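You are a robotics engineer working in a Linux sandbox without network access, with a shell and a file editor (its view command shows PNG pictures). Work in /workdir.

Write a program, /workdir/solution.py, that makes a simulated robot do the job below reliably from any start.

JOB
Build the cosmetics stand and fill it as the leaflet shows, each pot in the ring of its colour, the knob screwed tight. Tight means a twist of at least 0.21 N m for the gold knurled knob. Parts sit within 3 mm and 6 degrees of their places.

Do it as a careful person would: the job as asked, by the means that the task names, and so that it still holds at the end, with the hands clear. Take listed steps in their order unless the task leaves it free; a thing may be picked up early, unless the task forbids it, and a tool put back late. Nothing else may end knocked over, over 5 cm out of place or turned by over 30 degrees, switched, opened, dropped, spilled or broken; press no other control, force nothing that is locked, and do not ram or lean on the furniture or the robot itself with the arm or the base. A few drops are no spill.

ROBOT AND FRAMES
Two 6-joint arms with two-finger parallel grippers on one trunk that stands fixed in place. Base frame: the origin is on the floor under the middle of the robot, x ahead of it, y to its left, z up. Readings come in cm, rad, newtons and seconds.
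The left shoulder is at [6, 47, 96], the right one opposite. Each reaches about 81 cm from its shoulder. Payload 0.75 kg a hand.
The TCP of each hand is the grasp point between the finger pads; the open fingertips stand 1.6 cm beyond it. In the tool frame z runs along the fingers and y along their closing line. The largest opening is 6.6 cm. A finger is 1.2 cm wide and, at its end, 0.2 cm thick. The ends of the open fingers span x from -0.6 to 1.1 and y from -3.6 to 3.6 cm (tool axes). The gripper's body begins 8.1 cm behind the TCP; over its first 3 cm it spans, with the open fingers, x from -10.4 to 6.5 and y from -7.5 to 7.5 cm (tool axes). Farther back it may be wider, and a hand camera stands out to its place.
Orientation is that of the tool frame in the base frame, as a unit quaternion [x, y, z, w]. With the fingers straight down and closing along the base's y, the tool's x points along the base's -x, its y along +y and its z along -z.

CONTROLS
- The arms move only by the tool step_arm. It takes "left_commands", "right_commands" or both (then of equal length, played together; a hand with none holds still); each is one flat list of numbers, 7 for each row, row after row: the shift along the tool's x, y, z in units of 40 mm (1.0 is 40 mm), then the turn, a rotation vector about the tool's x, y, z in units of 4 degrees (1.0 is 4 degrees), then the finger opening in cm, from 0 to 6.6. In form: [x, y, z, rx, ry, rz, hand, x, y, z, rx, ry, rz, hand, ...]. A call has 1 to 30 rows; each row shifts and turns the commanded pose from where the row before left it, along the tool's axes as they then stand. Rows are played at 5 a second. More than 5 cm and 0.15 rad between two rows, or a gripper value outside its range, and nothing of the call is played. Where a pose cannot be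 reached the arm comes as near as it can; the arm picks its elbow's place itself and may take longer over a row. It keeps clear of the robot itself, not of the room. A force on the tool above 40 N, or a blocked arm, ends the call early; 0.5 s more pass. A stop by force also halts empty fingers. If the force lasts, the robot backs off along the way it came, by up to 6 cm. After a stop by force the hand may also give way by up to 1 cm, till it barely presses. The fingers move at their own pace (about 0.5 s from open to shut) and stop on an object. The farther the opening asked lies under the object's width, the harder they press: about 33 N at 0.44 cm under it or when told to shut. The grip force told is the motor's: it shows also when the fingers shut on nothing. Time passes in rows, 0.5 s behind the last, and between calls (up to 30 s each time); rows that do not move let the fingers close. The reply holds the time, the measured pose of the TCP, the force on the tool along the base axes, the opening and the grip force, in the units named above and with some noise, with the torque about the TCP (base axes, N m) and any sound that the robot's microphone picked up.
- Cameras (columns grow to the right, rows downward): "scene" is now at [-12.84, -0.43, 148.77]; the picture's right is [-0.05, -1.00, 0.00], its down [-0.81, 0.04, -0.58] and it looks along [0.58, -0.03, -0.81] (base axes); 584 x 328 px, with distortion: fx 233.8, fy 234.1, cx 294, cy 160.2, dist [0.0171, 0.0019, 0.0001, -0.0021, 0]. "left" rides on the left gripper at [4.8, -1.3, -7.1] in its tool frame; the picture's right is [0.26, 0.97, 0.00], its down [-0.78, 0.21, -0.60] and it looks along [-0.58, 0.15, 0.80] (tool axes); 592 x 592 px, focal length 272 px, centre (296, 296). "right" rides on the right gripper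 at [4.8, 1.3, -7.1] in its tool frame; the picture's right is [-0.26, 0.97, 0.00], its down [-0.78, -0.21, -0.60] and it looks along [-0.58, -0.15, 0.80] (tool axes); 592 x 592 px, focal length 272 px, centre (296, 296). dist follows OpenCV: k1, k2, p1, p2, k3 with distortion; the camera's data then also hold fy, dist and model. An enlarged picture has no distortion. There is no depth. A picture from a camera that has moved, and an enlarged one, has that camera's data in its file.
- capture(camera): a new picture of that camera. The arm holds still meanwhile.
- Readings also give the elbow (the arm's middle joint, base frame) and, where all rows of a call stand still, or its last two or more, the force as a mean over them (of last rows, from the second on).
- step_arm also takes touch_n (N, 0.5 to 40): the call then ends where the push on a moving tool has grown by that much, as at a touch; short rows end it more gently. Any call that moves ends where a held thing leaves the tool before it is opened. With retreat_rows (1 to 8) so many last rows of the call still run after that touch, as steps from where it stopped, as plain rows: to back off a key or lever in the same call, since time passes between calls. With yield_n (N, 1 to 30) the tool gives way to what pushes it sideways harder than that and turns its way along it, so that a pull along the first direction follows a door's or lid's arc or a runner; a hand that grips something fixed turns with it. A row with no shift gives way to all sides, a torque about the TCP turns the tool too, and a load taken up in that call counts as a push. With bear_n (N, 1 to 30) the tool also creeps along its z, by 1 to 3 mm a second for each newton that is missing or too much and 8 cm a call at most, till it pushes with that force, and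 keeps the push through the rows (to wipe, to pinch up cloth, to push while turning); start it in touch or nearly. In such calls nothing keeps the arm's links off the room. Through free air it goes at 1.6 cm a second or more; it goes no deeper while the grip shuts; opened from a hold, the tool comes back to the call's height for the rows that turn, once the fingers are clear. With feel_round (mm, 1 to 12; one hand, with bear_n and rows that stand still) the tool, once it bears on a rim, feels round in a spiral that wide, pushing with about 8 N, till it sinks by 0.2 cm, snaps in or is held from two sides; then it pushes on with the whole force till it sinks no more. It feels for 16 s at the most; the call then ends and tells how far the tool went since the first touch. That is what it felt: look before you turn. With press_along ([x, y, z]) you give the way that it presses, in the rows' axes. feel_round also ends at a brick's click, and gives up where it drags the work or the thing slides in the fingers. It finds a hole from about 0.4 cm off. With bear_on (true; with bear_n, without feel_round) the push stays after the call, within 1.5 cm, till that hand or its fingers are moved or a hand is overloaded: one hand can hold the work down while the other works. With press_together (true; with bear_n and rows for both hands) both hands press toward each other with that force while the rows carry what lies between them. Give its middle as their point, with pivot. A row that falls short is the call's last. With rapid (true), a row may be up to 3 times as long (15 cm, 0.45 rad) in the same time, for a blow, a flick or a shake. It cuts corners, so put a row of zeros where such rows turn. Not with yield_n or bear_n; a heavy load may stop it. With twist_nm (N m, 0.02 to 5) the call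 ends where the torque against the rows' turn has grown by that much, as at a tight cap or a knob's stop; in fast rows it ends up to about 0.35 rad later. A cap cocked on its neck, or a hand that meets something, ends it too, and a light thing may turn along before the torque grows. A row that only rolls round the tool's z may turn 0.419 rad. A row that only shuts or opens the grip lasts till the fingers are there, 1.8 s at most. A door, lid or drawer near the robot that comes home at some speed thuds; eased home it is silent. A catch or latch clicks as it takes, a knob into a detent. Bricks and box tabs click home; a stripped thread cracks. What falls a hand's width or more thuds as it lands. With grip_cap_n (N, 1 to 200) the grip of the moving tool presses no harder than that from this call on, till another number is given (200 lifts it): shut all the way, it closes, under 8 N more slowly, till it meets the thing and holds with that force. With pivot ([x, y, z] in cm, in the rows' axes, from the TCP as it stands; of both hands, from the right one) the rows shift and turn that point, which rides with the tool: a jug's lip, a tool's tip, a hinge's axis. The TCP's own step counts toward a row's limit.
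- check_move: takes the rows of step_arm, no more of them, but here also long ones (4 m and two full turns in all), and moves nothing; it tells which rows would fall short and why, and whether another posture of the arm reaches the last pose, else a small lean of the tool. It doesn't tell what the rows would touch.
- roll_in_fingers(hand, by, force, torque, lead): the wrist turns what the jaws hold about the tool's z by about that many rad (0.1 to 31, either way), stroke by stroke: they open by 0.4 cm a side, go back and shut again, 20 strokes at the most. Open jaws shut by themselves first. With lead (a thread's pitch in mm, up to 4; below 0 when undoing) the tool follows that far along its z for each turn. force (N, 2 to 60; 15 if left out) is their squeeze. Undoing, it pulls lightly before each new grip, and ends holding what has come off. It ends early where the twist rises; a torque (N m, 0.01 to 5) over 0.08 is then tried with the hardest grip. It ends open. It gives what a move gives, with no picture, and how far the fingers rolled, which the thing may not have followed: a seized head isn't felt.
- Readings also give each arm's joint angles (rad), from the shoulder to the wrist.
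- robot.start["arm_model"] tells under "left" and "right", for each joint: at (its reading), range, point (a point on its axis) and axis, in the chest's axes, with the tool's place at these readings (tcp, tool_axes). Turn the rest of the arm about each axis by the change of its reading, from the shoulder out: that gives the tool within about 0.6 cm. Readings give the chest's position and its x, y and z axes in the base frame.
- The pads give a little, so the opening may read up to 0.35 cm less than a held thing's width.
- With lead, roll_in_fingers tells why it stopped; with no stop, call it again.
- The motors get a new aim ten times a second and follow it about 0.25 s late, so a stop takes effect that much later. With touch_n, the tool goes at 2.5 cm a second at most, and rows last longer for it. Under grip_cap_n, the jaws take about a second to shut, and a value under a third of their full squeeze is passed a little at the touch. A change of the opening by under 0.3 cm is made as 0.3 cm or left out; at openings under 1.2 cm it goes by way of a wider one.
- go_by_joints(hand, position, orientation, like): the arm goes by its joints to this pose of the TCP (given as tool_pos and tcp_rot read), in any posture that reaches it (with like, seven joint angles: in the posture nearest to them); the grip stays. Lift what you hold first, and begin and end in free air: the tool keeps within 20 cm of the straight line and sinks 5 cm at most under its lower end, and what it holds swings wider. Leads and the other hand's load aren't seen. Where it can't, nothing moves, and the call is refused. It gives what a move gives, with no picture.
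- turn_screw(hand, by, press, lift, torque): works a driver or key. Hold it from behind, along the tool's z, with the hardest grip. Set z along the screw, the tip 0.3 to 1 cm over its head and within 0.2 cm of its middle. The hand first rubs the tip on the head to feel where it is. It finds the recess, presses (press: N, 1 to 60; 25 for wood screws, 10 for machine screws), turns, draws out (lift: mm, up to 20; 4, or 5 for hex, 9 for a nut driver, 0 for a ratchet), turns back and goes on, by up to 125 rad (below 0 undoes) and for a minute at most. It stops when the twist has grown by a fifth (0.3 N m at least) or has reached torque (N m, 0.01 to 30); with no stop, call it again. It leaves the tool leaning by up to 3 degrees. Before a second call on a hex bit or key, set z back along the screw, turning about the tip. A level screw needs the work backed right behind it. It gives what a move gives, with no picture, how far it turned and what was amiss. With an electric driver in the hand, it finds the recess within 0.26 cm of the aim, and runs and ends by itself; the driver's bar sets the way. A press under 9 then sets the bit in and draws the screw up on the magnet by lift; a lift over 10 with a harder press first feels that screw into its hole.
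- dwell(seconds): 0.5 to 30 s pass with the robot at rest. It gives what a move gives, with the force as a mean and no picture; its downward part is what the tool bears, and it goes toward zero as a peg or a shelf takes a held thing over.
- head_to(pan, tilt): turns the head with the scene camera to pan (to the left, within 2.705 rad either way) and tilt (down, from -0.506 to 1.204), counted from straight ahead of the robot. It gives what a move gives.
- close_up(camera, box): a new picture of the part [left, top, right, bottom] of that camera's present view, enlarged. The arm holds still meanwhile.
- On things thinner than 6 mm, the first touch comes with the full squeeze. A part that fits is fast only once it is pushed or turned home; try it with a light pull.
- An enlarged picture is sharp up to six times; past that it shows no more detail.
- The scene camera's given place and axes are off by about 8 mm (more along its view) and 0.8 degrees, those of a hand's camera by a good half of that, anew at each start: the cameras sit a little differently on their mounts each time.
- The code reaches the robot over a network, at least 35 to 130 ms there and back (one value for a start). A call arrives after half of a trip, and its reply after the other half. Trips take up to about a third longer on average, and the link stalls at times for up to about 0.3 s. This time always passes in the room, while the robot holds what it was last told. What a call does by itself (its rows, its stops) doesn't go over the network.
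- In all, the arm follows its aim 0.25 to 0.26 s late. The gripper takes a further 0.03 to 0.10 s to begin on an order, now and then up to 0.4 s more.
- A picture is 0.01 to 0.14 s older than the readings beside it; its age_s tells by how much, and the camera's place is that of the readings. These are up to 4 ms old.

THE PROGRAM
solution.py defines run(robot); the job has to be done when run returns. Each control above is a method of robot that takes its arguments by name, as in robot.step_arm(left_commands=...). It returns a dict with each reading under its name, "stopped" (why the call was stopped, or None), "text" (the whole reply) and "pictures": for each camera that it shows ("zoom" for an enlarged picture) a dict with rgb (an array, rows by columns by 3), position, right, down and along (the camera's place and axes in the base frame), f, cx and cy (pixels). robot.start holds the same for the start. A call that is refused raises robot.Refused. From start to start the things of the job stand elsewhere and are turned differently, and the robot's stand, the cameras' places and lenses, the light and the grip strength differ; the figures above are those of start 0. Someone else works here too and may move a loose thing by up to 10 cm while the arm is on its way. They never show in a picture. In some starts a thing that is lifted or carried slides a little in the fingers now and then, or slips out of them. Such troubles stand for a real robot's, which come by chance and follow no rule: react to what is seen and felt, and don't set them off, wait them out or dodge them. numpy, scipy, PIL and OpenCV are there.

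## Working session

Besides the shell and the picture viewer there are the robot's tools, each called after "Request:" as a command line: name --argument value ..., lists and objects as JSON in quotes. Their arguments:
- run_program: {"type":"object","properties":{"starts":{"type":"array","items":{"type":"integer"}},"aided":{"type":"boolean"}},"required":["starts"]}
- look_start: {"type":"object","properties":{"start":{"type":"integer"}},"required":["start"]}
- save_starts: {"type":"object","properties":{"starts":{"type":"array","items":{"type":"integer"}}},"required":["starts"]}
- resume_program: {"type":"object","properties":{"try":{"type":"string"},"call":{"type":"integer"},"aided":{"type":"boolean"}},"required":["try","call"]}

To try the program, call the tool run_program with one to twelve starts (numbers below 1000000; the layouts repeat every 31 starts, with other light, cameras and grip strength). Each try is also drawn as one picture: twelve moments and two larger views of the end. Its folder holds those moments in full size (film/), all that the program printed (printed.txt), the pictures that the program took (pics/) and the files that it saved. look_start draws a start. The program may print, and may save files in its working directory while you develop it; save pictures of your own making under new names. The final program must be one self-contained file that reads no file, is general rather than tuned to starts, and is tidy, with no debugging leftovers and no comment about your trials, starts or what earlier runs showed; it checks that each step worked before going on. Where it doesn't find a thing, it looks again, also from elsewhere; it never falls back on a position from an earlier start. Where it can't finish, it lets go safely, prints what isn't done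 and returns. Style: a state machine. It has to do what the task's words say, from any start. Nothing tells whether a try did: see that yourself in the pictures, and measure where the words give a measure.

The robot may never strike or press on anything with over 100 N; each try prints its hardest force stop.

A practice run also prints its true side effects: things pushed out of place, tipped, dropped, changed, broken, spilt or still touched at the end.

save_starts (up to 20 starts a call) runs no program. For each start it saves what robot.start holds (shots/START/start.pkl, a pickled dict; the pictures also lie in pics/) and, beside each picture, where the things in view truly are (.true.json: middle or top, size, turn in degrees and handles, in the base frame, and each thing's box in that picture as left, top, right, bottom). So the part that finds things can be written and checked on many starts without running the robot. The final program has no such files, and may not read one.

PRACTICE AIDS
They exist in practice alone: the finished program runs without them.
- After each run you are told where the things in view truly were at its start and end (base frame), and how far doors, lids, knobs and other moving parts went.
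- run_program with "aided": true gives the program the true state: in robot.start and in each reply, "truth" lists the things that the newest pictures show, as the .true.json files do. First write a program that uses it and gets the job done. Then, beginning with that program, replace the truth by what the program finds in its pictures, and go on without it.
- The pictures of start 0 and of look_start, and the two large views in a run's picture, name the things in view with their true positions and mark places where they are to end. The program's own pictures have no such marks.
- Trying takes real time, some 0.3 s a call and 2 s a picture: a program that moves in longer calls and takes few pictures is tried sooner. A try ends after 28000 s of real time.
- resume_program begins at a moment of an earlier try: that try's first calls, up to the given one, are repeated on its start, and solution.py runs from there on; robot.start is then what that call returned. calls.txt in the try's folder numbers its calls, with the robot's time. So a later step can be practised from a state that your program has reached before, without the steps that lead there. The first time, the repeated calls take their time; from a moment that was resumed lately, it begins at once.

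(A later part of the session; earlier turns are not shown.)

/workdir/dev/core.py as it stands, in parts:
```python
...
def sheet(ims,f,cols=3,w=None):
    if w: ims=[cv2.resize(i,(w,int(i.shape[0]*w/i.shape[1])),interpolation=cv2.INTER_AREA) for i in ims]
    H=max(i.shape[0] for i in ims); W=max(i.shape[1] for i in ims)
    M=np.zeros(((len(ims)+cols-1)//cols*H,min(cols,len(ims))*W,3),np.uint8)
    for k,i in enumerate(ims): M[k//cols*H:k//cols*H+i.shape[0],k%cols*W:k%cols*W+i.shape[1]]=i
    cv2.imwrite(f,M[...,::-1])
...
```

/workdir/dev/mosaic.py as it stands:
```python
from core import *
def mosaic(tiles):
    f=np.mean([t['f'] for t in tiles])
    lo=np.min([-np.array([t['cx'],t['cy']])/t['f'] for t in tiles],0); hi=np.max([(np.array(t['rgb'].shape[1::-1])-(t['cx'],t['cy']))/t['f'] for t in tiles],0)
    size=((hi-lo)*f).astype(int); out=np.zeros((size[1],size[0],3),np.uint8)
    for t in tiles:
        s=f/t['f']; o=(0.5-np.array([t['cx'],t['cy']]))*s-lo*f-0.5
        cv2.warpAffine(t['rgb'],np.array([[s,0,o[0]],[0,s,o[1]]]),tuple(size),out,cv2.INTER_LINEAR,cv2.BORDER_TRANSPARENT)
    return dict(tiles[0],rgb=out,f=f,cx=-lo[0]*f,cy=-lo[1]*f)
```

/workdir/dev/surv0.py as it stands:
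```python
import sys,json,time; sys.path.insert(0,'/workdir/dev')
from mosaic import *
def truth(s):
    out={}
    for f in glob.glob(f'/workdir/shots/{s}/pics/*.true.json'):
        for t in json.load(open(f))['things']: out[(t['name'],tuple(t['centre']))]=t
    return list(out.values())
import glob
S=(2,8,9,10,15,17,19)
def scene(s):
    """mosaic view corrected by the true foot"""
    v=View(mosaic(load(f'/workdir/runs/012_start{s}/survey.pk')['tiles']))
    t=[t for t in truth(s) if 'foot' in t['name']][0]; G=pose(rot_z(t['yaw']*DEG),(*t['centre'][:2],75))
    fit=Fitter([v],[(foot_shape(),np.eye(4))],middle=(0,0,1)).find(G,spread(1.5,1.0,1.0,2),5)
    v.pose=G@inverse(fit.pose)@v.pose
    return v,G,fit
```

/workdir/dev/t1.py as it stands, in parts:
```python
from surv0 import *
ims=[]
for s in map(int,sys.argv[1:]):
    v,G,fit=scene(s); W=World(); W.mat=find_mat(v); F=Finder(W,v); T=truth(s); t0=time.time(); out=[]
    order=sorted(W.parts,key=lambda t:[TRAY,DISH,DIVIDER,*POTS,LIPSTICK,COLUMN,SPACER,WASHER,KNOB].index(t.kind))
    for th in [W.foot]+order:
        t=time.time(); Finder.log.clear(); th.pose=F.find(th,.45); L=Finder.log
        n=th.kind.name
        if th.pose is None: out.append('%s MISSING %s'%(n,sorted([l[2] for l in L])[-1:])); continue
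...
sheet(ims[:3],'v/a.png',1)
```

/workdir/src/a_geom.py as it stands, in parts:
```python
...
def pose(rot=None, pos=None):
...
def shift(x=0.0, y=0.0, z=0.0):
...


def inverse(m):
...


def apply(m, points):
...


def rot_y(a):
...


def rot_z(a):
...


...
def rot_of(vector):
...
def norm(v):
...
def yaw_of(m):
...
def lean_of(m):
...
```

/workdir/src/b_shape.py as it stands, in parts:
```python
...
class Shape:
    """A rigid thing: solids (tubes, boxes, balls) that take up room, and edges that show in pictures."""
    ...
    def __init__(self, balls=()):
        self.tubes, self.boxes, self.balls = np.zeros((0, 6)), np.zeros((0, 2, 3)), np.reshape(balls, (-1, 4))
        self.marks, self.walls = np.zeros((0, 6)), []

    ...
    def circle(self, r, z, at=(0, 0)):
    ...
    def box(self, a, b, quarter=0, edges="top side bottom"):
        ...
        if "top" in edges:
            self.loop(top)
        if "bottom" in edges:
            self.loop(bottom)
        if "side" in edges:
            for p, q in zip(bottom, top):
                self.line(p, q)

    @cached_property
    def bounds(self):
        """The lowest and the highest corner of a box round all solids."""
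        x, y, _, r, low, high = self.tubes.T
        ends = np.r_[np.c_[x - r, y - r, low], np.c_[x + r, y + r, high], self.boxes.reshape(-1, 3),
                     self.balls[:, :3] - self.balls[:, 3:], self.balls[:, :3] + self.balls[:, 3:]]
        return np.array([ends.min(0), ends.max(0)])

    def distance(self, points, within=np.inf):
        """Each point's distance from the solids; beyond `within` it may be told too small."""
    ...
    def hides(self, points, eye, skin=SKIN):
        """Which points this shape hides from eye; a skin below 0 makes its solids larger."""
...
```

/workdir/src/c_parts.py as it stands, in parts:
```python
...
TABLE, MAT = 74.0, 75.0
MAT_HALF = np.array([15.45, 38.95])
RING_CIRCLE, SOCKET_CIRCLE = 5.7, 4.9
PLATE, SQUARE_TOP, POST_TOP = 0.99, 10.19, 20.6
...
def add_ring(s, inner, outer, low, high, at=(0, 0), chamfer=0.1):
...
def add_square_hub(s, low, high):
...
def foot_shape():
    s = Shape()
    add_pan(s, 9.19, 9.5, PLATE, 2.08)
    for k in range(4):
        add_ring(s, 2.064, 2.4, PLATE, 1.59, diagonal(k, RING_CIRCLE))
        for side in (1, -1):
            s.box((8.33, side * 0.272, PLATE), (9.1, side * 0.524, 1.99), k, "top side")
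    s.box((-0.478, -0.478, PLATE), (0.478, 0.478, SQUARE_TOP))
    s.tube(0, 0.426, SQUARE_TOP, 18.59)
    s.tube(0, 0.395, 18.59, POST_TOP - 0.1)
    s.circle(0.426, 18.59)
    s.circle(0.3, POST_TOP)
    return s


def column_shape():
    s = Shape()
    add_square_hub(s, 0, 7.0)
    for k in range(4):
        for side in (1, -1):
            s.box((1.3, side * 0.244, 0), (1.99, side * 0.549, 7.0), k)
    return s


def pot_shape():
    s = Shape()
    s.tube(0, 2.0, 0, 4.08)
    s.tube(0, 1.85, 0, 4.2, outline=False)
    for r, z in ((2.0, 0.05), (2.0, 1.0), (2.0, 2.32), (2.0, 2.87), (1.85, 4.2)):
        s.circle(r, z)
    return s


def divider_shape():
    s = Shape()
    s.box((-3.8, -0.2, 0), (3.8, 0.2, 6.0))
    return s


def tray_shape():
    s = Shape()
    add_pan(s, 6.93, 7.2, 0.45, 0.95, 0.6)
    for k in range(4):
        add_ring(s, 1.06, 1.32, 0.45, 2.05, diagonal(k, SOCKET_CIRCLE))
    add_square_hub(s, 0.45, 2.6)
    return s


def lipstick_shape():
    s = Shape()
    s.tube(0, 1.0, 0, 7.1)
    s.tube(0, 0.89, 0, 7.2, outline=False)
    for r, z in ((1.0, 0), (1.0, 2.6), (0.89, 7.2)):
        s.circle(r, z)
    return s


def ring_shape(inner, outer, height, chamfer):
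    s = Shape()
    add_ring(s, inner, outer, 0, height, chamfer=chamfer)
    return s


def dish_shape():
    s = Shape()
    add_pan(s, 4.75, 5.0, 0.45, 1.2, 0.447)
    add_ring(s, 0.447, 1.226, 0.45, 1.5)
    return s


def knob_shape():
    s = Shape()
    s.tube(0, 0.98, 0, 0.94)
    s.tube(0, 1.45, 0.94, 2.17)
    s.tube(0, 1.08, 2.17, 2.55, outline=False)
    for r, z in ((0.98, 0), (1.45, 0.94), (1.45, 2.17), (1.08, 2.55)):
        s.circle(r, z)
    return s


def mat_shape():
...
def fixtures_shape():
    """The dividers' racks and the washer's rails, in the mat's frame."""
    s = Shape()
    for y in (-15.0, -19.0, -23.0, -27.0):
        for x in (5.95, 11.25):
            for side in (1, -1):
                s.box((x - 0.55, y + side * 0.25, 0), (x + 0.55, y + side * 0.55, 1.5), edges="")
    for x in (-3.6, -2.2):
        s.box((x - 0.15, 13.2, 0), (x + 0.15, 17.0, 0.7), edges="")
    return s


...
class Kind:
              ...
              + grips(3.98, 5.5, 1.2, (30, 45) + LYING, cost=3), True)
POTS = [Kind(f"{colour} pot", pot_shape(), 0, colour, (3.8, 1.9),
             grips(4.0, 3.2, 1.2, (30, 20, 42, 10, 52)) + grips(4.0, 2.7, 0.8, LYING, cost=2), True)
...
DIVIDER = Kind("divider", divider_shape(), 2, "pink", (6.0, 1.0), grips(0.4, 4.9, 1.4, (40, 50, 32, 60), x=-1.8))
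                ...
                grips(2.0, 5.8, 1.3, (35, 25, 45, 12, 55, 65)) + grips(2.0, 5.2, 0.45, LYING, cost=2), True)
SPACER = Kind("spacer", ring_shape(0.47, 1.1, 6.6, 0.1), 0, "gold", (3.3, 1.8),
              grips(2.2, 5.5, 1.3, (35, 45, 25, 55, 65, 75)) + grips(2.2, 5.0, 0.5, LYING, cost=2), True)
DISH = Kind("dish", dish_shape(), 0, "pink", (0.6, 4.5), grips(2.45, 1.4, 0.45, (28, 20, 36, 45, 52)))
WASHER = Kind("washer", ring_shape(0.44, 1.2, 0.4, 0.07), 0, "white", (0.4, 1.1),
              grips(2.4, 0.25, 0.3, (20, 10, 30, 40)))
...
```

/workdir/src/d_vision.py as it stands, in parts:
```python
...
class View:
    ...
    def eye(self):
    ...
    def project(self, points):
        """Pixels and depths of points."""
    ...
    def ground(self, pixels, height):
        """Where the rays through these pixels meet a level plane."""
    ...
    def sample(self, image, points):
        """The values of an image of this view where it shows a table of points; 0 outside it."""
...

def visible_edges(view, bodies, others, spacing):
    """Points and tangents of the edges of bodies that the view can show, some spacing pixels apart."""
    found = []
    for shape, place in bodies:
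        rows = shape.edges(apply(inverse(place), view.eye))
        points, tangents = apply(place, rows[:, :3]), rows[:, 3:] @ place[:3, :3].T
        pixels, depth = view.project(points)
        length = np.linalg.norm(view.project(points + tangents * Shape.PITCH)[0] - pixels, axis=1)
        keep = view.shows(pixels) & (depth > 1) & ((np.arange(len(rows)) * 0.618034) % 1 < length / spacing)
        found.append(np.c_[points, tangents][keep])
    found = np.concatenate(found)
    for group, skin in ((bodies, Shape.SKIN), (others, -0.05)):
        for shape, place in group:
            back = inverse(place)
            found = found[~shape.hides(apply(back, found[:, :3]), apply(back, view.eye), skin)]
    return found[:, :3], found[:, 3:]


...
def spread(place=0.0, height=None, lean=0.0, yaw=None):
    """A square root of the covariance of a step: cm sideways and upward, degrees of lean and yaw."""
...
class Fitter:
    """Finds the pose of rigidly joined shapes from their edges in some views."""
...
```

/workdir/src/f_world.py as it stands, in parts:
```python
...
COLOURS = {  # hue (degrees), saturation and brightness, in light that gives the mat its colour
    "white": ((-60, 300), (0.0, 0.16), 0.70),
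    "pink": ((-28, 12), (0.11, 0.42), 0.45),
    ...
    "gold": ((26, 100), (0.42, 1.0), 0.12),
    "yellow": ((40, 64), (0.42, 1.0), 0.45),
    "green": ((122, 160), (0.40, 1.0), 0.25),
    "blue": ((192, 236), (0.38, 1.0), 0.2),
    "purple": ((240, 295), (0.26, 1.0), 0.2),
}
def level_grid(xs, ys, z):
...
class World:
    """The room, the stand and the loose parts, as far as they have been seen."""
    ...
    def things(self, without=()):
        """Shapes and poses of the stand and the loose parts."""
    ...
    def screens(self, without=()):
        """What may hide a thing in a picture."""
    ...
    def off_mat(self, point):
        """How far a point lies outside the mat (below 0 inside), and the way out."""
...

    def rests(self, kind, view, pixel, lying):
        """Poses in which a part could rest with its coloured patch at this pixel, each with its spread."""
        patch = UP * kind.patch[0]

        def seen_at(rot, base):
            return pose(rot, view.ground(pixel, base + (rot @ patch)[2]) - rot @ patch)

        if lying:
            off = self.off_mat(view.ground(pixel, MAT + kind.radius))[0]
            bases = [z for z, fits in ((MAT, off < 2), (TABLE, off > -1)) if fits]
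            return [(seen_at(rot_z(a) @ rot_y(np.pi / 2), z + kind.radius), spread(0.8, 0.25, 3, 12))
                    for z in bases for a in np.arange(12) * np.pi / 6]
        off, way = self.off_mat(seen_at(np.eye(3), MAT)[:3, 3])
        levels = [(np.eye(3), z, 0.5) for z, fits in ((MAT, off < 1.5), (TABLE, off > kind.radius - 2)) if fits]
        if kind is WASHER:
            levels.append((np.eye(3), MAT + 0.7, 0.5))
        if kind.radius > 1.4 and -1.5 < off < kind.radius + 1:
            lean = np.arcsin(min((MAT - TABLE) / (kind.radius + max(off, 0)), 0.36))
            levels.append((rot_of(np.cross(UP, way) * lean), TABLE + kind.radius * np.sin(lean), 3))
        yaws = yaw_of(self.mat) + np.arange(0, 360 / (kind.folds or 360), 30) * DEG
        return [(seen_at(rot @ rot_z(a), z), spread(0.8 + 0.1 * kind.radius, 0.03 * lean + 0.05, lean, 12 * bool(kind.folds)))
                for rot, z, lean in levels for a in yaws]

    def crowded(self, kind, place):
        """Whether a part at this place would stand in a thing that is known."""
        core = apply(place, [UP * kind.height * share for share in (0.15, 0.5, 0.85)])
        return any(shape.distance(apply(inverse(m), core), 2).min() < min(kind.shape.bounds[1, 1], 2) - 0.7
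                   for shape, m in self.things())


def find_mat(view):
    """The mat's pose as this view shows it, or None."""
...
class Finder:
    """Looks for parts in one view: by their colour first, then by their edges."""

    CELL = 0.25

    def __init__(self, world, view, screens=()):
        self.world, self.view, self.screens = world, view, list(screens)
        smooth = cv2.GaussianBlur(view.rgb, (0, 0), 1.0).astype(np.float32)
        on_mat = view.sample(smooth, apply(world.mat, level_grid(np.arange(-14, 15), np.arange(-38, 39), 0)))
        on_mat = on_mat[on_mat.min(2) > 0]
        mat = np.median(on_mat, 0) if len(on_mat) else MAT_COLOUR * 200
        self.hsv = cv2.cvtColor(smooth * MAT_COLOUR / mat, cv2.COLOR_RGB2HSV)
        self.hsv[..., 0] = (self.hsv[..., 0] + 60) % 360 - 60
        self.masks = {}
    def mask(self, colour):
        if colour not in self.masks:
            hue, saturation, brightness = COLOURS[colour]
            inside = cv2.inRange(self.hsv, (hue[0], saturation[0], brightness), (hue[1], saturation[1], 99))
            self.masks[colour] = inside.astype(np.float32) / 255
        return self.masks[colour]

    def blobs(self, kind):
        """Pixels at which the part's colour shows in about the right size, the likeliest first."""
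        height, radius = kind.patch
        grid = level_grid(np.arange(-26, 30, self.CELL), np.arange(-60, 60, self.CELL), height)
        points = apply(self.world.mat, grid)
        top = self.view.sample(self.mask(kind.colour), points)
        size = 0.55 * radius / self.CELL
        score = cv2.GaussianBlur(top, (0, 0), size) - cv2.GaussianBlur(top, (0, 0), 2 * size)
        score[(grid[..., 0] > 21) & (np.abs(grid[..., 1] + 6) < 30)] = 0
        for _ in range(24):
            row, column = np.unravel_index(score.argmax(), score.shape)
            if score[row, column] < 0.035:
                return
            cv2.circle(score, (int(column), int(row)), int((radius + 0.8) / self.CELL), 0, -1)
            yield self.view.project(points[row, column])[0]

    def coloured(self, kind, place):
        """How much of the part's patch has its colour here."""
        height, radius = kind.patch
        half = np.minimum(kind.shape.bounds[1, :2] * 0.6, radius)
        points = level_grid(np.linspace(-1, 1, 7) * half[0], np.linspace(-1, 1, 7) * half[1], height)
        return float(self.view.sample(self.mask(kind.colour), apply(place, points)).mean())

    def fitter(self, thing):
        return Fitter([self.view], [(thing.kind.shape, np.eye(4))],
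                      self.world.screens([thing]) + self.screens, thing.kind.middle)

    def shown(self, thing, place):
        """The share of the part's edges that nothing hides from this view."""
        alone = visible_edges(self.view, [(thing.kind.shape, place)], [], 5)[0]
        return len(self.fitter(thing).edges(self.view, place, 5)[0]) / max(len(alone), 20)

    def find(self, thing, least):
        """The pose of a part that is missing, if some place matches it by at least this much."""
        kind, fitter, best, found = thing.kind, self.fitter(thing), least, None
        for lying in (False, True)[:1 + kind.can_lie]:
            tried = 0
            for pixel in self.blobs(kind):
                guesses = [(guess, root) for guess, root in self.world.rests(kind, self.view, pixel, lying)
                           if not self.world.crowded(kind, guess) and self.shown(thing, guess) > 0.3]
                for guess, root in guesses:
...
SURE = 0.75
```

View /workdir/v/a.png

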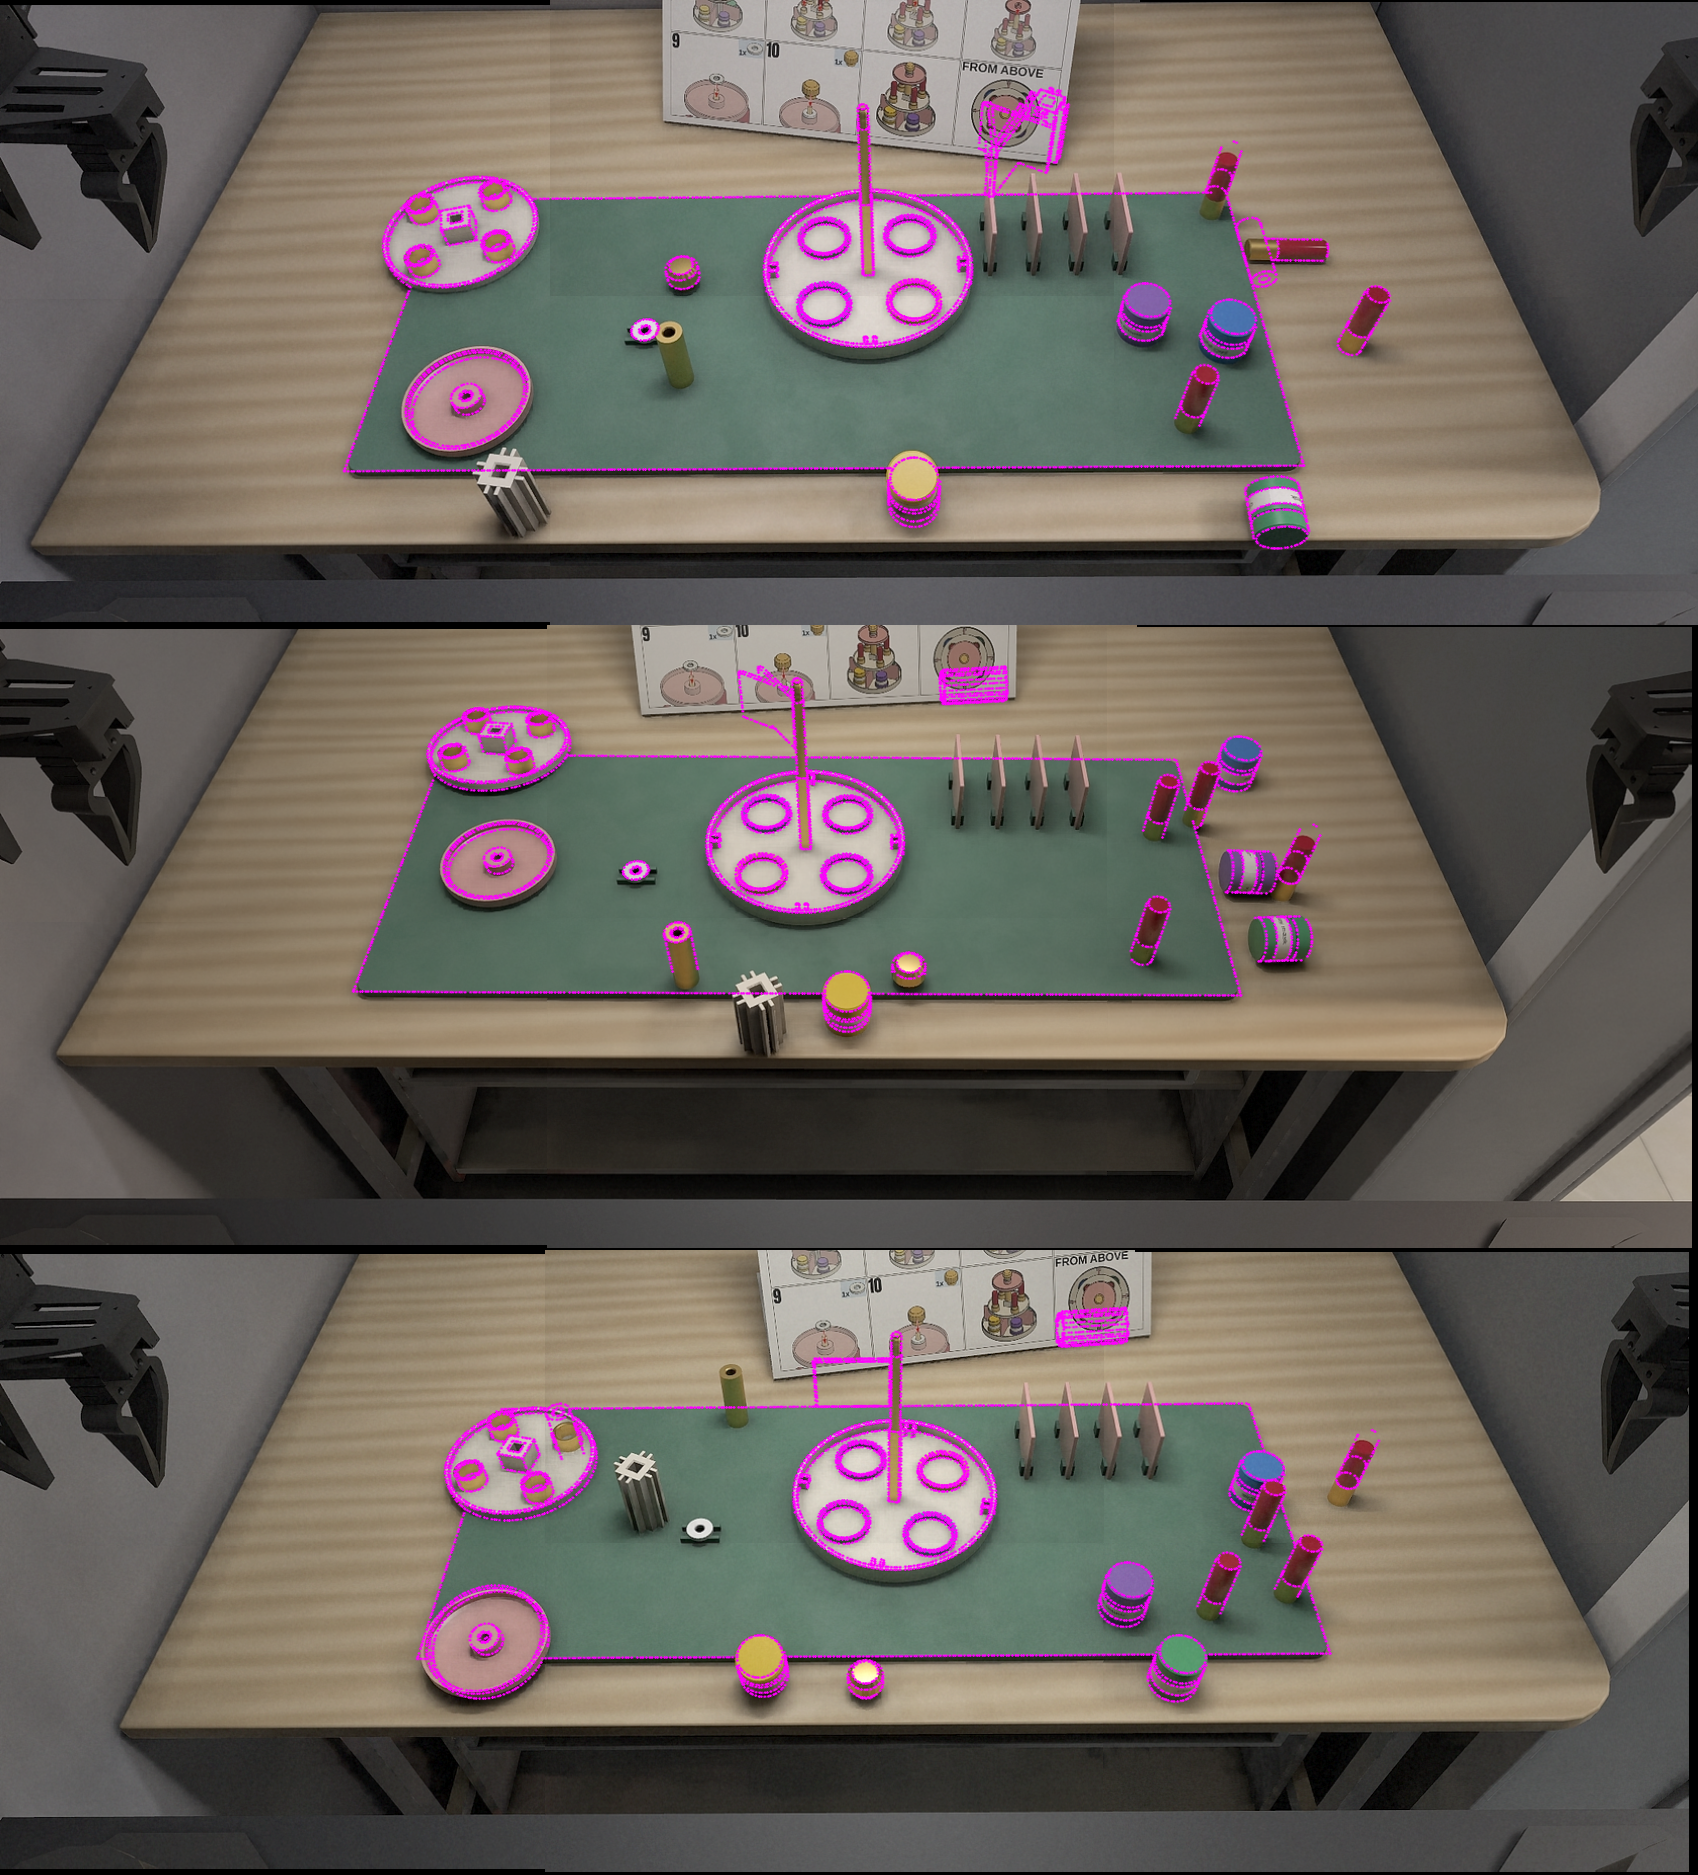

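```bash
cd /workdir; python3 - <<'E'
s=open('/workdir/src/b_shape.py').read()
s=s.replace("self.marks, self.walls = np.zeros((0, 6)), []","self.marks, self.walls, self.paints = np.zeros((0, 6)), [], []")
s=s.replace('''    @cached_property
    def bounds''','''    def paint(self, colour, start, end):
        """Notes the colour of a round surface that runs from one (radius, height) to another."""
        share, a = (np.arange(60) + 0.5) / 60, np.arange(60) * 2.39996
        r, z = (np.array(start) + share[:, None] * np.subtract(end, start)).T
        self.paints.append((colour, np.c_[r * np.cos(a), r * np.sin(a), z]))

    @cached_property
    def bounds''')
open('/workdir/src/b_shape.py','w').write(s)
s=open('/workdir/src/c_parts.py').read()
s=s.replace("    s.circle(0.3, POST_TOP)\n","    s.circle(0.3, POST_TOP)\n    s.paint(\"white\", (2.0, PLATE), (9.0, PLATE))\n")
s=s.replace("(1.99, side * 0.549, 7.0), k)\n","(1.99, side * 0.549, 7.0), k)\n    s.paint(\"white\", (0.85, 7.0), (1.2, 7.0))\n")
s=s.replace("def pot_shape():","def pot_shape(colour):").replace("POTS = [Kind(f\"{colour} pot\", pot_shape()","POTS = [Kind(f\"{colour} pot\", pot_shape(colour)")
s=s.replace("(1.85, 4.2)):\n        s.circle(r, z)\n","(1.85, 4.2)):\n        s.circle(r, z)\n    s.paint(colour, (0.5, 4.2), (1.8, 4.2))\n    s.paint(colour, (2.0, 2.5), (2.0, 4.0))\n")
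s=s.replace("(3.8, 0.2, 6.0))\n","(3.8, 0.2, 6.0))\n    s.paints.append((\"pink\", np.linspace((-3.6, 0, 6.0), (3.6, 0, 6.0), 30)))\n")
s=s.replace("    add_square_hub(s, 0.45, 2.6)\n","    add_square_hub(s, 0.45, 2.6)\n    s.paint(\"white\", (2.0, 0.45), (6.8, 0.45))\n")
s=s.replace("(0.89, 7.2)):\n        s.circle(r, z)\n","(0.89, 7.2)):\n        s.circle(r, z)\n    s.paint(\"gold\", (1.0, 0.2), (1.0, 2.4))\n    s.paint(\"red\", (1.0, 2.8), (1.0, 7.1))\n")
s=s.replace('''def ring_shape(inner, outer, height, chamfer):
    s = Shape()
    add_ring(s, inner, outer, 0, height, chamfer=chamfer)
    return s
''','''def spacer_shape():
    s = Shape()
    add_ring(s, 0.47, 1.1, 0, 6.6)
    s.paint("gold", (1.1, 0.1), (1.1, 6.5))
    return s


def washer_shape():
    s = Shape()
    add_ring(s, 0.44, 1.2, 0, 0.4, chamfer=0.07)
    s.paint("white", (0.65, 0.4), (1.05, 0.4))
    return s
''').replace("ring_shape(0.47, 1.1, 6.6, 0.1)","spacer_shape()").replace("ring_shape(0.44, 1.2, 0.4, 0.07)","washer_shape()")
s=s.replace("    add_ring(s, 0.447, 1.226, 0.45, 1.5)\n","    add_ring(s, 0.447, 1.226, 0.45, 1.5)\n    s.paint(\"pink\", (1.6, 0.45), (4.6, 0.45))\n")
s=s.replace("(1.08, 2.55)):\n        s.circle(r, z)\n","(1.08, 2.55)):\n        s.circle(r, z)\n    s.paint(\"gold\", (1.45, 1.0), (1.45, 2.1))\n    s.paint(\"gold\", (1.4, 2.2), (0.9, 2.55))\n")
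s=s.replace('''    for y in (-15.0, -19.0, -23.0, -27.0):
        for x in (5.95, 11.25):
''','''    for middle, y, _ in RACKS:
        for x in (middle - 2.65, middle + 2.65):
''').replace('''    for x in (-3.6, -2.2):
        s.box((x - 0.15, 13.2, 0), (x + 0.15, 17.0, 0.7), edges="")''','''    for side in (1, -1):
        s.box(RAILS + (side * 0.55, -1.9, -RAILS[2]), RAILS + (side * 0.85, 1.9, 0), edges="")''')
s=s.replace("RING_CIRCLE, SOCKET","RACKS = np.array([(8.6, y, 0) for y in (-15.0, -19.0, -23.0, -27.0)])\nRAILS = np.array([-2.9, 15.2, 0.7])\nRING_CIRCLE, SOCKET")
open('/workdir/src/c_parts.py','w').write(s)

s=open('/workdir/src/f_world.py').read()
s=s.replace('"yellow": ((40, 64), (0.42, 1.0), 0.45)','"yellow": ((36, 66), (0.40, 1.0), 0.2)').replace('(0.40, 1.0), 0.25),\n    "blue"','(0.40, 1.0), 0.12),\n    "blue"').replace("(0.38, 1.0), 0.2)","(0.36, 1.0), 0.12)").replace("(0.26, 1.0), 0.2)","(0.24, 1.0), 0.12)")
a=s.index("    def rests("); b=s.index("    def crowded")
s=s[:a]+'''    def rests(self, kind, view, pixel, lying):
        """Poses in which a part could rest with its coloured patch at this pixel."""
        patch = UP * kind.patch[0]

        def seen_at(rot, base):
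            return pose(rot, view.ground(pixel, base + (rot @ patch)[2]) - rot @ patch)

        if lying:
            off = self.off_mat(view.ground(pixel, MAT + kind.radius))[0]
            return [seen_at(rot_z(a) @ rot_y(np.pi / 2), z + kind.radius)
                    for z, fits in ((MAT, off < 2), (TABLE, off > -1)) if fits for a in np.arange(12) * np.pi / 6]
        off, way = self.off_mat(seen_at(np.eye(3), MAT)[:3, 3])
        levels = [(np.eye(3), z) for z, fits in ((MAT, off < 2), (TABLE, off > kind.radius - 3)) if fits]
        if kind.radius > 1.4 and -2 < off < kind.radius + 1:
            lean = np.arcsin(min((MAT - TABLE) / (kind.radius + max(off, 0)), 0.34))
            levels.append((rot_of(np.cross(UP, way) * lean), TABLE + kind.radius * np.sin(lean)))
        yaws = yaw_of(self.mat) + np.arange(0, 360 / (kind.folds or 360), 30) * DEG
        return [seen_at(rot @ rot_z(a), z) for rot, z in levels for a in yaws]

    def holders(self, kind):
        """The poses in which racks and rails hold parts of this kind."""
        return [self.mat @ shift(*at) for at in {DIVIDER: RACKS, WASHER: [RAILS]}.get(kind, [])]

    def unsteady(self, kind, place):
        """How far a standing part is from a pose in which mat or table would bear it."""
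        if lean_of(place) > 5 * DEG:
            return 0.0
        off = self.off_mat(place[:3, 3])[0]
        return max(0.0, off if place[2, 3] > (MAT + TABLE) / 2 else kind.radius - off)

'''+s[b:]
a=s.index("    def blobs(")
s=s[:a]+'''    def blobs(self, kind):
        """Pixels at which the part's colour shows in about the right size, the likeliest first."""
        height, radius = kind.patch
        grid = level_grid(np.arange(-26, 24, self.CELL), np.arange(-60, 60, self.CELL), height)
        points = apply(self.world.mat, grid)
        top = self.view.sample(self.mask(kind.colour), points)
        size = 0.55 * radius / self.CELL
        score = cv2.GaussianBlur(top, (0, 0), size) - cv2.GaussianBlur(top, (0, 0), 2 * size)
        score[(grid[..., 0] + height > 19) & (np.abs(grid[..., 1] + 6) < 30)] *= 0.4
        for _ in range(24):
            row, column = np.unravel_index(score.argmax(), score.shape)
            if score[row, column] < 0.02:
                return
            cv2.circle(score, (int(column), int(row)), int((radius + 0.8) / self.CELL), 0, -1)
            yield self.view.project(points[row, column])[0]

    def coloured(self, thing, place, reach=0.0):
        """The share of the part's painted faces that show their colours, at the best pose within reach; and that pose."""
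        moves = np.arange(-reach, reach + 0.01, self.CELL)
        moves = level_grid(moves, moves, 0).reshape(-1, 3)
        colours, points = zip(*thing.kind.shape.paints)
        colours, points = np.repeat(colours, [len(p) for p in points]), apply(place, np.concatenate(points))
        facing = ~hidden(points, self.view.eye, [(thing.kind.shape, place)], Shape.SKIN)
        shown = facing & ~hidden(points, self.view.eye, self.world.screens([thing]) + self.screens, 0)
        score = np.zeros(len(moves))
        for colour in set(colours[shown]):
            score += self.view.sample(self.mask(colour), points[shown & (colours == colour)] + moves[:, None]).sum(1)
        score = score / max(shown.sum(), 0.6 * facing.sum(), 1) - 0.01 * np.linalg.norm(moves, axis=1)
        return score.max(), shift(*moves[score.argmax()]) @ place

    def fitter(self, thing):
        return Fitter([self.view], [(thing.kind.shape, np.eye(4))],
                      self.world.screens([thing]) + self.screens, thing.kind.middle)

    def guesses(self, thing, lying):
        """Poses worth a closer look, the likeliest first."""
        kind, found = thing.kind, []
        for pixel in self.blobs(kind):
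            found += [self.coloured(thing, place, 1.5) for place in self.world.rests(kind, self.view, pixel, lying)]
            if sum(share > 0.8 for share, _ in found) > 8:
                break
        found = [place for share, place in sorted(found, key=lambda f: -f[0]) if share > 0.3]
        return [p for p in self.world.holders(kind) + found if not self.world.crowded(kind, p)][:24]

    def find(self, thing, least):
        """The pose of a part that is missing, if some place matches it by at least this much."""
        kind, fitter, best, found = thing.kind, self.fitter(thing), least, None
        for lying in (False, True)[:1 + kind.can_lie]:
            if best > self.SURE:
                break
            for guess in self.guesses(thing, lying):
                slack = 3.0 if lean_of(guess) > 0.05 else 0.4
                fit = fitter.find(guess, spread(0.4 + 0.1 * kind.radius, 0.08 * slack, slack,
                                                12 if kind.folds or lying else 0), 2)
                score = fit.match * min(1.0, 0.15 + self.coloured(thing, fit.pose)[0])
                score -= 0.2 * min(self.world.unsteady(kind, fit.pose), 1.0)
                self.log.append((kind.name, lying, round(score, 2), round(fit.match, 2), fit.pose))
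                if score > best and not self.world.crowded(kind, fit.pose):
                    best, found = score, fit.pose
                if best > self.CERTAIN:
                    break
        return found

    log = []
'''
s=s.replace("    CELL = 0.25\n","    CELL = 0.25\n    SURE, CERTAIN = 0.68, 0.85\n")
open('/workdir/src/f_world.py','w').write(s)

s=open('/workdir/src/d_vision.py').read()
s=s.replace('''    for group, skin in ((bodies, Shape.SKIN), (others, -0.05)):
        for shape, place in group:
            back = inverse(place)
            found = found[~shape.hides(apply(back, found[:, :3]), apply(back, view.eye), skin)]
''','''    for group, skin in ((bodies, Shape.SKIN), (others, -0.05)):
        found = found[~hidden(found[:, :3], view.eye, group, skin)]
''')
s=s.replace('''def visible_edges(''','''def hidden(points, eye, bodies, skin):
    """Which points the bodies (shapes with their poses) hide from eye."""
    out = np.zeros(len(points), bool)
    if len(points):
        middle = points.mean(0)
        ray, size = middle - eye, np.linalg.norm(points - middle, axis=1).max()
        for shape, place in bodies:
            to_body = apply(place, shape.bounds.mean(0)) - eye
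            aside = norm(to_body - ray * min(max(to_body @ ray / (ray @ ray), 0), 1))
            if aside < size + norm(shape.bounds[1] - shape.bounds[0]) / 2:
                back = inverse(place)
                out[~out] = shape.hides(apply(back, points[~out]), apply(back, eye), skin)
    return out


def visible_edges(''')
open('/workdir/src/d_vision.py','w').write(s)
E
sed -i 's/F.find(th,.45)/F.find(th,.4)/' dev/t1.py; python3 dev/t1.py 2 10 17
```

```text
2 12s foot 0.80/0.34 e0.05 3.3s; tray 0.78/0.30 e0.11 2.3s; dish 0.58/0.00 e-1.00 0.4s; divide 0.89/0.00 e0.10 0.1s; divide 0.86/0.80 e0.08 0.1s; divide 0.88/0.80 e0.08 0.1s; divide 0.86/0.80 e0.08 0.1s; blue p 0.73/0.22 e0.18 0.2s; purple 0.75/0.00 e0.16 0.1s; green  0.62/0.33 e0.30 t90 0.9s; yellow 0.68/0.33 e0.09 t17 1.3s; lipsti 0.79/0.74 e0.18 0.2s; lipsti 0.73/0.60 e0.14 0.2s; lipsti 0.90/0.60 e0.10 t90 0.3s; lipsti 0.60/0.44 e0.16 0.6s; column MISSING [0.24]; spacer 0.63/0.43 e0.04 1.2s; washer 0.76/0.32 e-1.00 0.2s; knob 0.74/0.07 e-1.00 0.1s
10 11s foot 0.78/0.30 e0.05 2.5s; tray 0.83/0.25 e0.09 t7 1.8s; dish 0.56/0.00 e-1.00 0.2s; divide 0.91/0.00 e0.10 0.0s; divide 0.90/0.53 e0.07 0.0s; divide 0.89/0.53 e0.07 0.0s; divide 0.92/0.53 e0.06 0.1s; blue p 0.69/0.00 e0.17 0.1s; purple 0.58/0.55 e0.07 t89 0.9s; green  0.60/0.32 e0.13 t90 0.6s; yellow 0.76/0.22 e0.38 t11 0.5s; lipsti 0.80/0.76 e0.12 0.2s; lipsti 0.76/0.68 e0.12 0.2s; lipsti 0.68/0.66 e0.07 0.9s; lipsti 0.66/0.42 e0.09 0.8s; column MISSING [0.24]; spacer 0.67/0.50 e0.04 1.1s; washer 0.87/0.20 e-1.00 0.1s; knob 0.69/0.52 e-1.00 0.2s
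17 12s foot 0.78/0.30 e0.05 2.9s; tray 0.79/0.30 e0.02 1.9s; dish 0.69/0.19 e-1.00 t5 0.6s; divide 0.88/0.00 e0.10 0.0s; divide 0.90/0.00 e0.09 0.0s; divide 0.88/0.00 e0.09 0.1s; divide 0.86/0.00 e0.12 0.1s; blue p 0.63/0.39 e0.10 0.5s; purple 0.74/0.00 e0.05 0.1s; green  0.65/0.45 e0.05 0.7s; yellow 0.70/0.16 e0.05 t19 0.4s; lipsti 0.81/0.64 e0.05 0.2s; lipsti 0.64/0.62 e0.03 0.9s; lipsti 0.62/0.60 e0.05 1.0s; lipsti 0.60/0.35 e0.03 0.8s; column MISSING [0.14]; spacer 0.58/0.57 e3.13 t90 1.2s; washer 0.84/0.36 e-1.00 0.2s; knob 0.79/0.05 e-1.00 0.1s
```

```bash
cd /workdir; cat > dev/t2.py <<'E'
from surv0 import *
ims=[]
pal=dict(white=(255,255,255),pink=(255,150,200),red=(255,0,0),gold=(200,140,0),yellow=(255,255,0),green=(0,255,0),blue=(0,100,255),purple=(170,0,255))
for s in map(int,sys.argv[1:]):
    v,G,fit=scene(s); W=World(); W.mat=find_mat(v); F=Finder(W,v)
    im=v.rgb//4
    for c,col in pal.items(): im[F.mask(c)>0]=col
    ims.append(im[60:580,300:1500])
sheet(ims,'v/a.png',1)
E
python3 dev/t2.py 17 9
```

```text
(no output)
```

View /workdir/v/a.png

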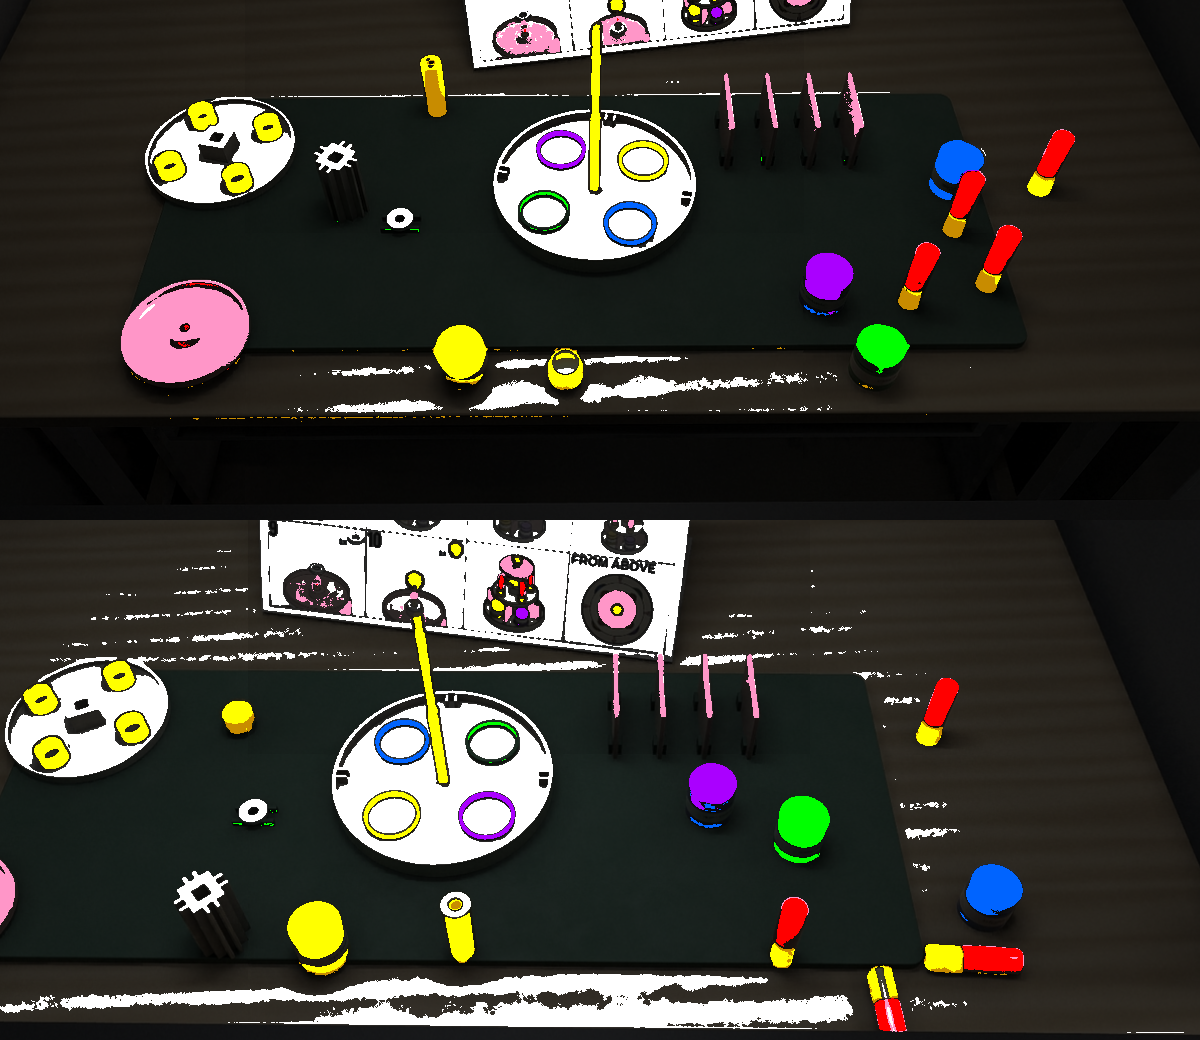

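```bash
cd /workdir; python3 - <<'E'
s=open('/workdir/src/f_world.py').read()
s=s.replace('"white": ((-60, 300), (0.0, 0.16), 0.70)','"white": ((-60, 300), (0.0, 0.13), 0.72)')
s=s.replace("self.masks[colour] = inside.astype(np.float32) / 255","self.masks[colour] = cv2.dilate(inside, None).astype(np.float32) / 255")
s=s.replace('''        top = self.view.sample(self.mask(kind.colour), points)
''','''        top = self.view.sample(self.mask(kind.colour), points)
        taken = np.zeros(self.hsv.shape[:2], np.uint8)
        for shape, place in self.world.things():
            pixels, depth = self.view.project(apply(place, shape.marks[shape.marks[:, 2] < 8, :3]))
            if depth.min() > 1:
                cv2.fillConvexPoly(taken, cv2.convexHull(pixels.astype(np.int32)), 1)
''')
s=s.replace('''        score[(grid[..., 0] + height > 19) & (np.abs(grid[..., 1] + 6) < 30)] *= 0.4
''','''        on_leaflet = (grid[..., 0] + height > 19) & (np.abs(grid[..., 1] + 6) < 30)
        score[on_leaflet | (self.view.sample(taken, points) > 0)] *= 0.25
''')
s=s.replace('''        for pixel in self.blobs(kind):
            found += [self.coloured(thing, place, 1.5) for place in self.world.rests(kind, self.view, pixel, lying)]
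            if sum(share > 0.8 for share, _ in found) > 8:
                break
        found = [place for share, place in sorted(found, key=lambda f: -f[0]) if share > 0.3]
        return [p for p in self.world.holders(kind) + found if not self.world.crowded(kind, p)][:24]
''','''        for rank, pixel in enumerate(self.blobs(kind)):
            for place in self.world.rests(kind, self.view, pixel, lying):
                if not self.world.crowded(kind, place):
                    share, place = self.coloured(thing, place, 1.5)
                    if share > 0.4:
                        found.append((0.03 * rank - share, place))
            if len(found) > 30:
                break
        held = [place for place in self.world.holders(kind) if not self.world.crowded(kind, place)]
        return held + [place for _, place in sorted(found, key=lambda f: f[0])[:18]]
''')
s=s.replace("score = fit.match * min(1.0, 0.15 + self.coloured(thing, fit.pose)[0])","score = fit.match * min(1.0, 0.1 + self.coloured(thing, fit.pose)[0])")
s=s.replace("SURE, CERTAIN = 0.68, 0.85","SURE, CERTAIN = 0.66, 0.76")
open('/workdir/src/f_world.py','w').write(s)
E
python3 dev/t1.py 2 10 17 8 9 15 19
```

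```text
2 4s foot 0.80/0.00 e0.05 0.2s; tray 0.80/0.00 e0.11 0.1s; dish 0.58/0.00 e-1.00 0.3s; divide 0.89/0.00 e0.10 0.1s; divide 0.80/0.00 e0.07 0.1s; divide 0.86/0.00 e0.08 0.1s; divide 0.88/0.00 e0.08 0.1s; blue p 0.73/0.22 e0.18 0.2s; purple 0.75/0.00 e0.16 0.1s; green  0.74/0.34 e0.17 t90 0.6s; yellow 0.71/0.31 e0.09 t17 0.3s; lipsti 0.89/0.00 e0.17 0.1s; lipsti 0.91/0.74 e0.16 0.1s; lipsti 0.82/0.82 e0.14 0.2s; lipsti 0.94/0.93 e0.14 t89 0.5s; column 0.79/0.00 e0.08 0.1s; spacer 0.75/0.24 e0.03 0.3s; washer 0.75/0.37 e-1.00 0.2s; knob 0.90/0.00 e-1.00 0.1s
10 4s foot 0.78/0.00 e0.05 0.2s; tray 0.83/0.00 e0.08 t7 0.1s; dish 0.57/0.00 e-1.00 0.3s; divide 0.91/0.00 e0.10 0.1s; divide 0.90/0.53 e0.07 0.1s; divide 0.89/0.53 e0.07 0.1s; divide 0.92/0.53 e0.06 0.1s; blue p 0.70/0.33 e0.16 0.1s; purple 0.63/0.60 e0.09 t89 0.7s; green  0.65/0.35 e0.09 t90 0.6s; yellow 0.76/0.23 e0.38 t11 0.4s; lipsti 0.89/0.00 e0.13 0.1s; lipsti 0.81/0.00 e0.08 0.1s; lipsti 0.83/0.00 e1.60 0.1s; lipsti 0.81/0.00 e0.08 0.1s; column 0.83/0.00 e0.07 0.2s; spacer 0.79/0.65 e0.06 0.1s; washer 0.83/0.23 e-1.00 0.1s; knob 0.84/0.65 e-1.00 0.1s
17 6s foot 0.77/0.00 e0.05 0.3s; tray 0.76/0.00 e0.03 0.1s; dish 0.70/0.21 e-1.00 t5 0.7s; divide 0.88/0.00 e0.10 0.2s; divide 0.90/0.00 e0.09 0.2s; divide 0.88/0.00 e0.09 0.2s; divide 0.86/0.00 e0.12 0.2s; blue p 0.61/0.40 e0.10 0.7s; purple 0.74/0.00 e0.05 0.1s; green  0.67/0.47 e0.05 0.3s; yellow 0.70/0.24 e0.05 t19 0.6s; lipsti 0.94/0.00 e0.06 0.1s; lipsti 0.75/0.73 e0.04 0.3s; lipsti 0.73/0.72 e0.01 0.3s; lipsti 0.72/0.36 e0.04 0.3s; column 0.78/0.00 e0.01 0.3s; spacer 0.62/0.62 e5.38 t89 1.0s; washer 0.83/0.24 e-1.00 0.1s; knob 0.90/0.00 e-1.00 0.1s
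8 4s foot 0.78/0.00 e0.05 0.2s; tray 0.81/0.00 e0.07 t7 0.1s; dish 0.65/0.25 e-1.00 t8 0.5s; divide 0.89/0.00 e0.04 0.2s; divide 0.86/0.00 e0.04 0.2s; divide 0.79/0.00 e0.05 0.2s; divide 0.79/0.00 e0.05 0.2s; blue p 0.65/0.40 e0.11 0.5s; purple 0.79/0.00 e0.24 t15 0.1s; green  0.71/0.21 e0.10 0.1s; yellow 0.66/0.44 e0.09 0.5s; lipsti 0.92/0.00 e0.09 0.1s; lipsti 0.92/0.00 e0.06 0.1s; lipsti 0.76/0.76 e0.10 0.1s; lipsti 0.79/0.79 e0.04 0.3s; column 0.90/0.00 e0.05 0.2s; spacer 0.92/0.00 e0.08 0.1s; washer 0.83/0.21 e-1.00 0.1s; knob 0.92/0.00 e-1.00 0.1s
9 8s foot 0.76/0.33 e0.05 2.4s; tray 0.76/0.30 e0.08 1.6s; dish 0.58/0.49 e-1.00 t7 0.6s; divide 0.88/0.00 e0.15 0.1s; divide 0.87/0.00 e0.15 0.1s; divide 0.87/0.00 e0.18 0.2s; divide 0.87/0.68 e0.14 0.1s; blue p 0.69/0.00 e0.07 0.1s; purple 0.69/0.00 e0.03 0.1s; green  0.73/0.00 e0.06 0.1s; yellow 0.73/0.30 e0.16 0.5s; lipsti 0.89/0.00 e0.09 0.1s; lipsti 0.90/0.90 e0.07 0.2s; lipsti 0.94/0.90 e0.18 t90 0.5s; lipsti 0.90/0.90 e0.17 t89 0.8s; column 0.90/0.00 e0.11 0.1s; spacer 0.73/0.19 e0.10 0.4s; washer 0.77/0.20 e-1.00 0.1s; knob 0.83/0.00 e-1.00 0.1s
15 8s foot 0.75/0.27 e0.05 2.4s; tray 0.76/0.00 e0.15 0.4s; dish 0.60/0.50 e-1.00 t7 0.6s; divide 0.86/0.00 e0.21 0.1s; divide 0.85/0.00 e0.18 0.1s; divide 0.87/0.00 e0.18 0.1s; divide 0.85/0.00 e0.26 0.1s; blue p 0.42/0.35 e0.71 t90 0.5s; purple 0.72/0.00 e0.20 0.1s; green  0.68/0.13 e0.10 0.2s; yellow 0.65/0.38 e0.02 1.0s; lipsti 0.79/0.72 e0.22 0.1s; lipsti 0.76/0.72 e0.21 0.1s; lipsti 0.74/0.74 e0.22 0.3s; lipsti 0.66/0.56 e0.12 1.1s; column 0.79/0.00 e0.05 0.2s; spacer 0.79/0.52 e0.13 0.1s; washer 0.76/0.48 e-1.00 0.4s; knob 0.81/0.00 e-1.00 0.1s
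19 5s foot 0.79/0.00 e0.05 0.2s; tray 0.80/0.00 e0.02 0.2s; dish 0.61/0.47 e-1.00 0.7s; divide 0.87/0.00 e0.08 0.2s; divide 0.92/0.00 e0.05 0.1s; divide 0.87/0.00 e0.08 0.2s; divide 0.91/0.00 e0.07 0.2s; blue p 0.78/0.00 e0.14 0.1s; purple 0.79/0.58 e0.13 0.1s; green  0.78/0.00 e0.09 0.1s; yellow 0.63/0.35 e0.18 t20 1.0s; lipsti 0.73/0.72 e0.07 0.2s; lipsti 0.72/0.70 e0.07 0.2s; lipsti 0.70/0.67 e0.07 0.2s; lipsti 0.90/0.68 e0.12 t89 0.5s; column 0.79/0.00 e0.02 0.2s; spacer 0.93/0.00 e0.02 0.1s; washer 0.80/0.21 e-1.00 0.1s; knob 0.74/0.27 e-1.00 0.3s
```

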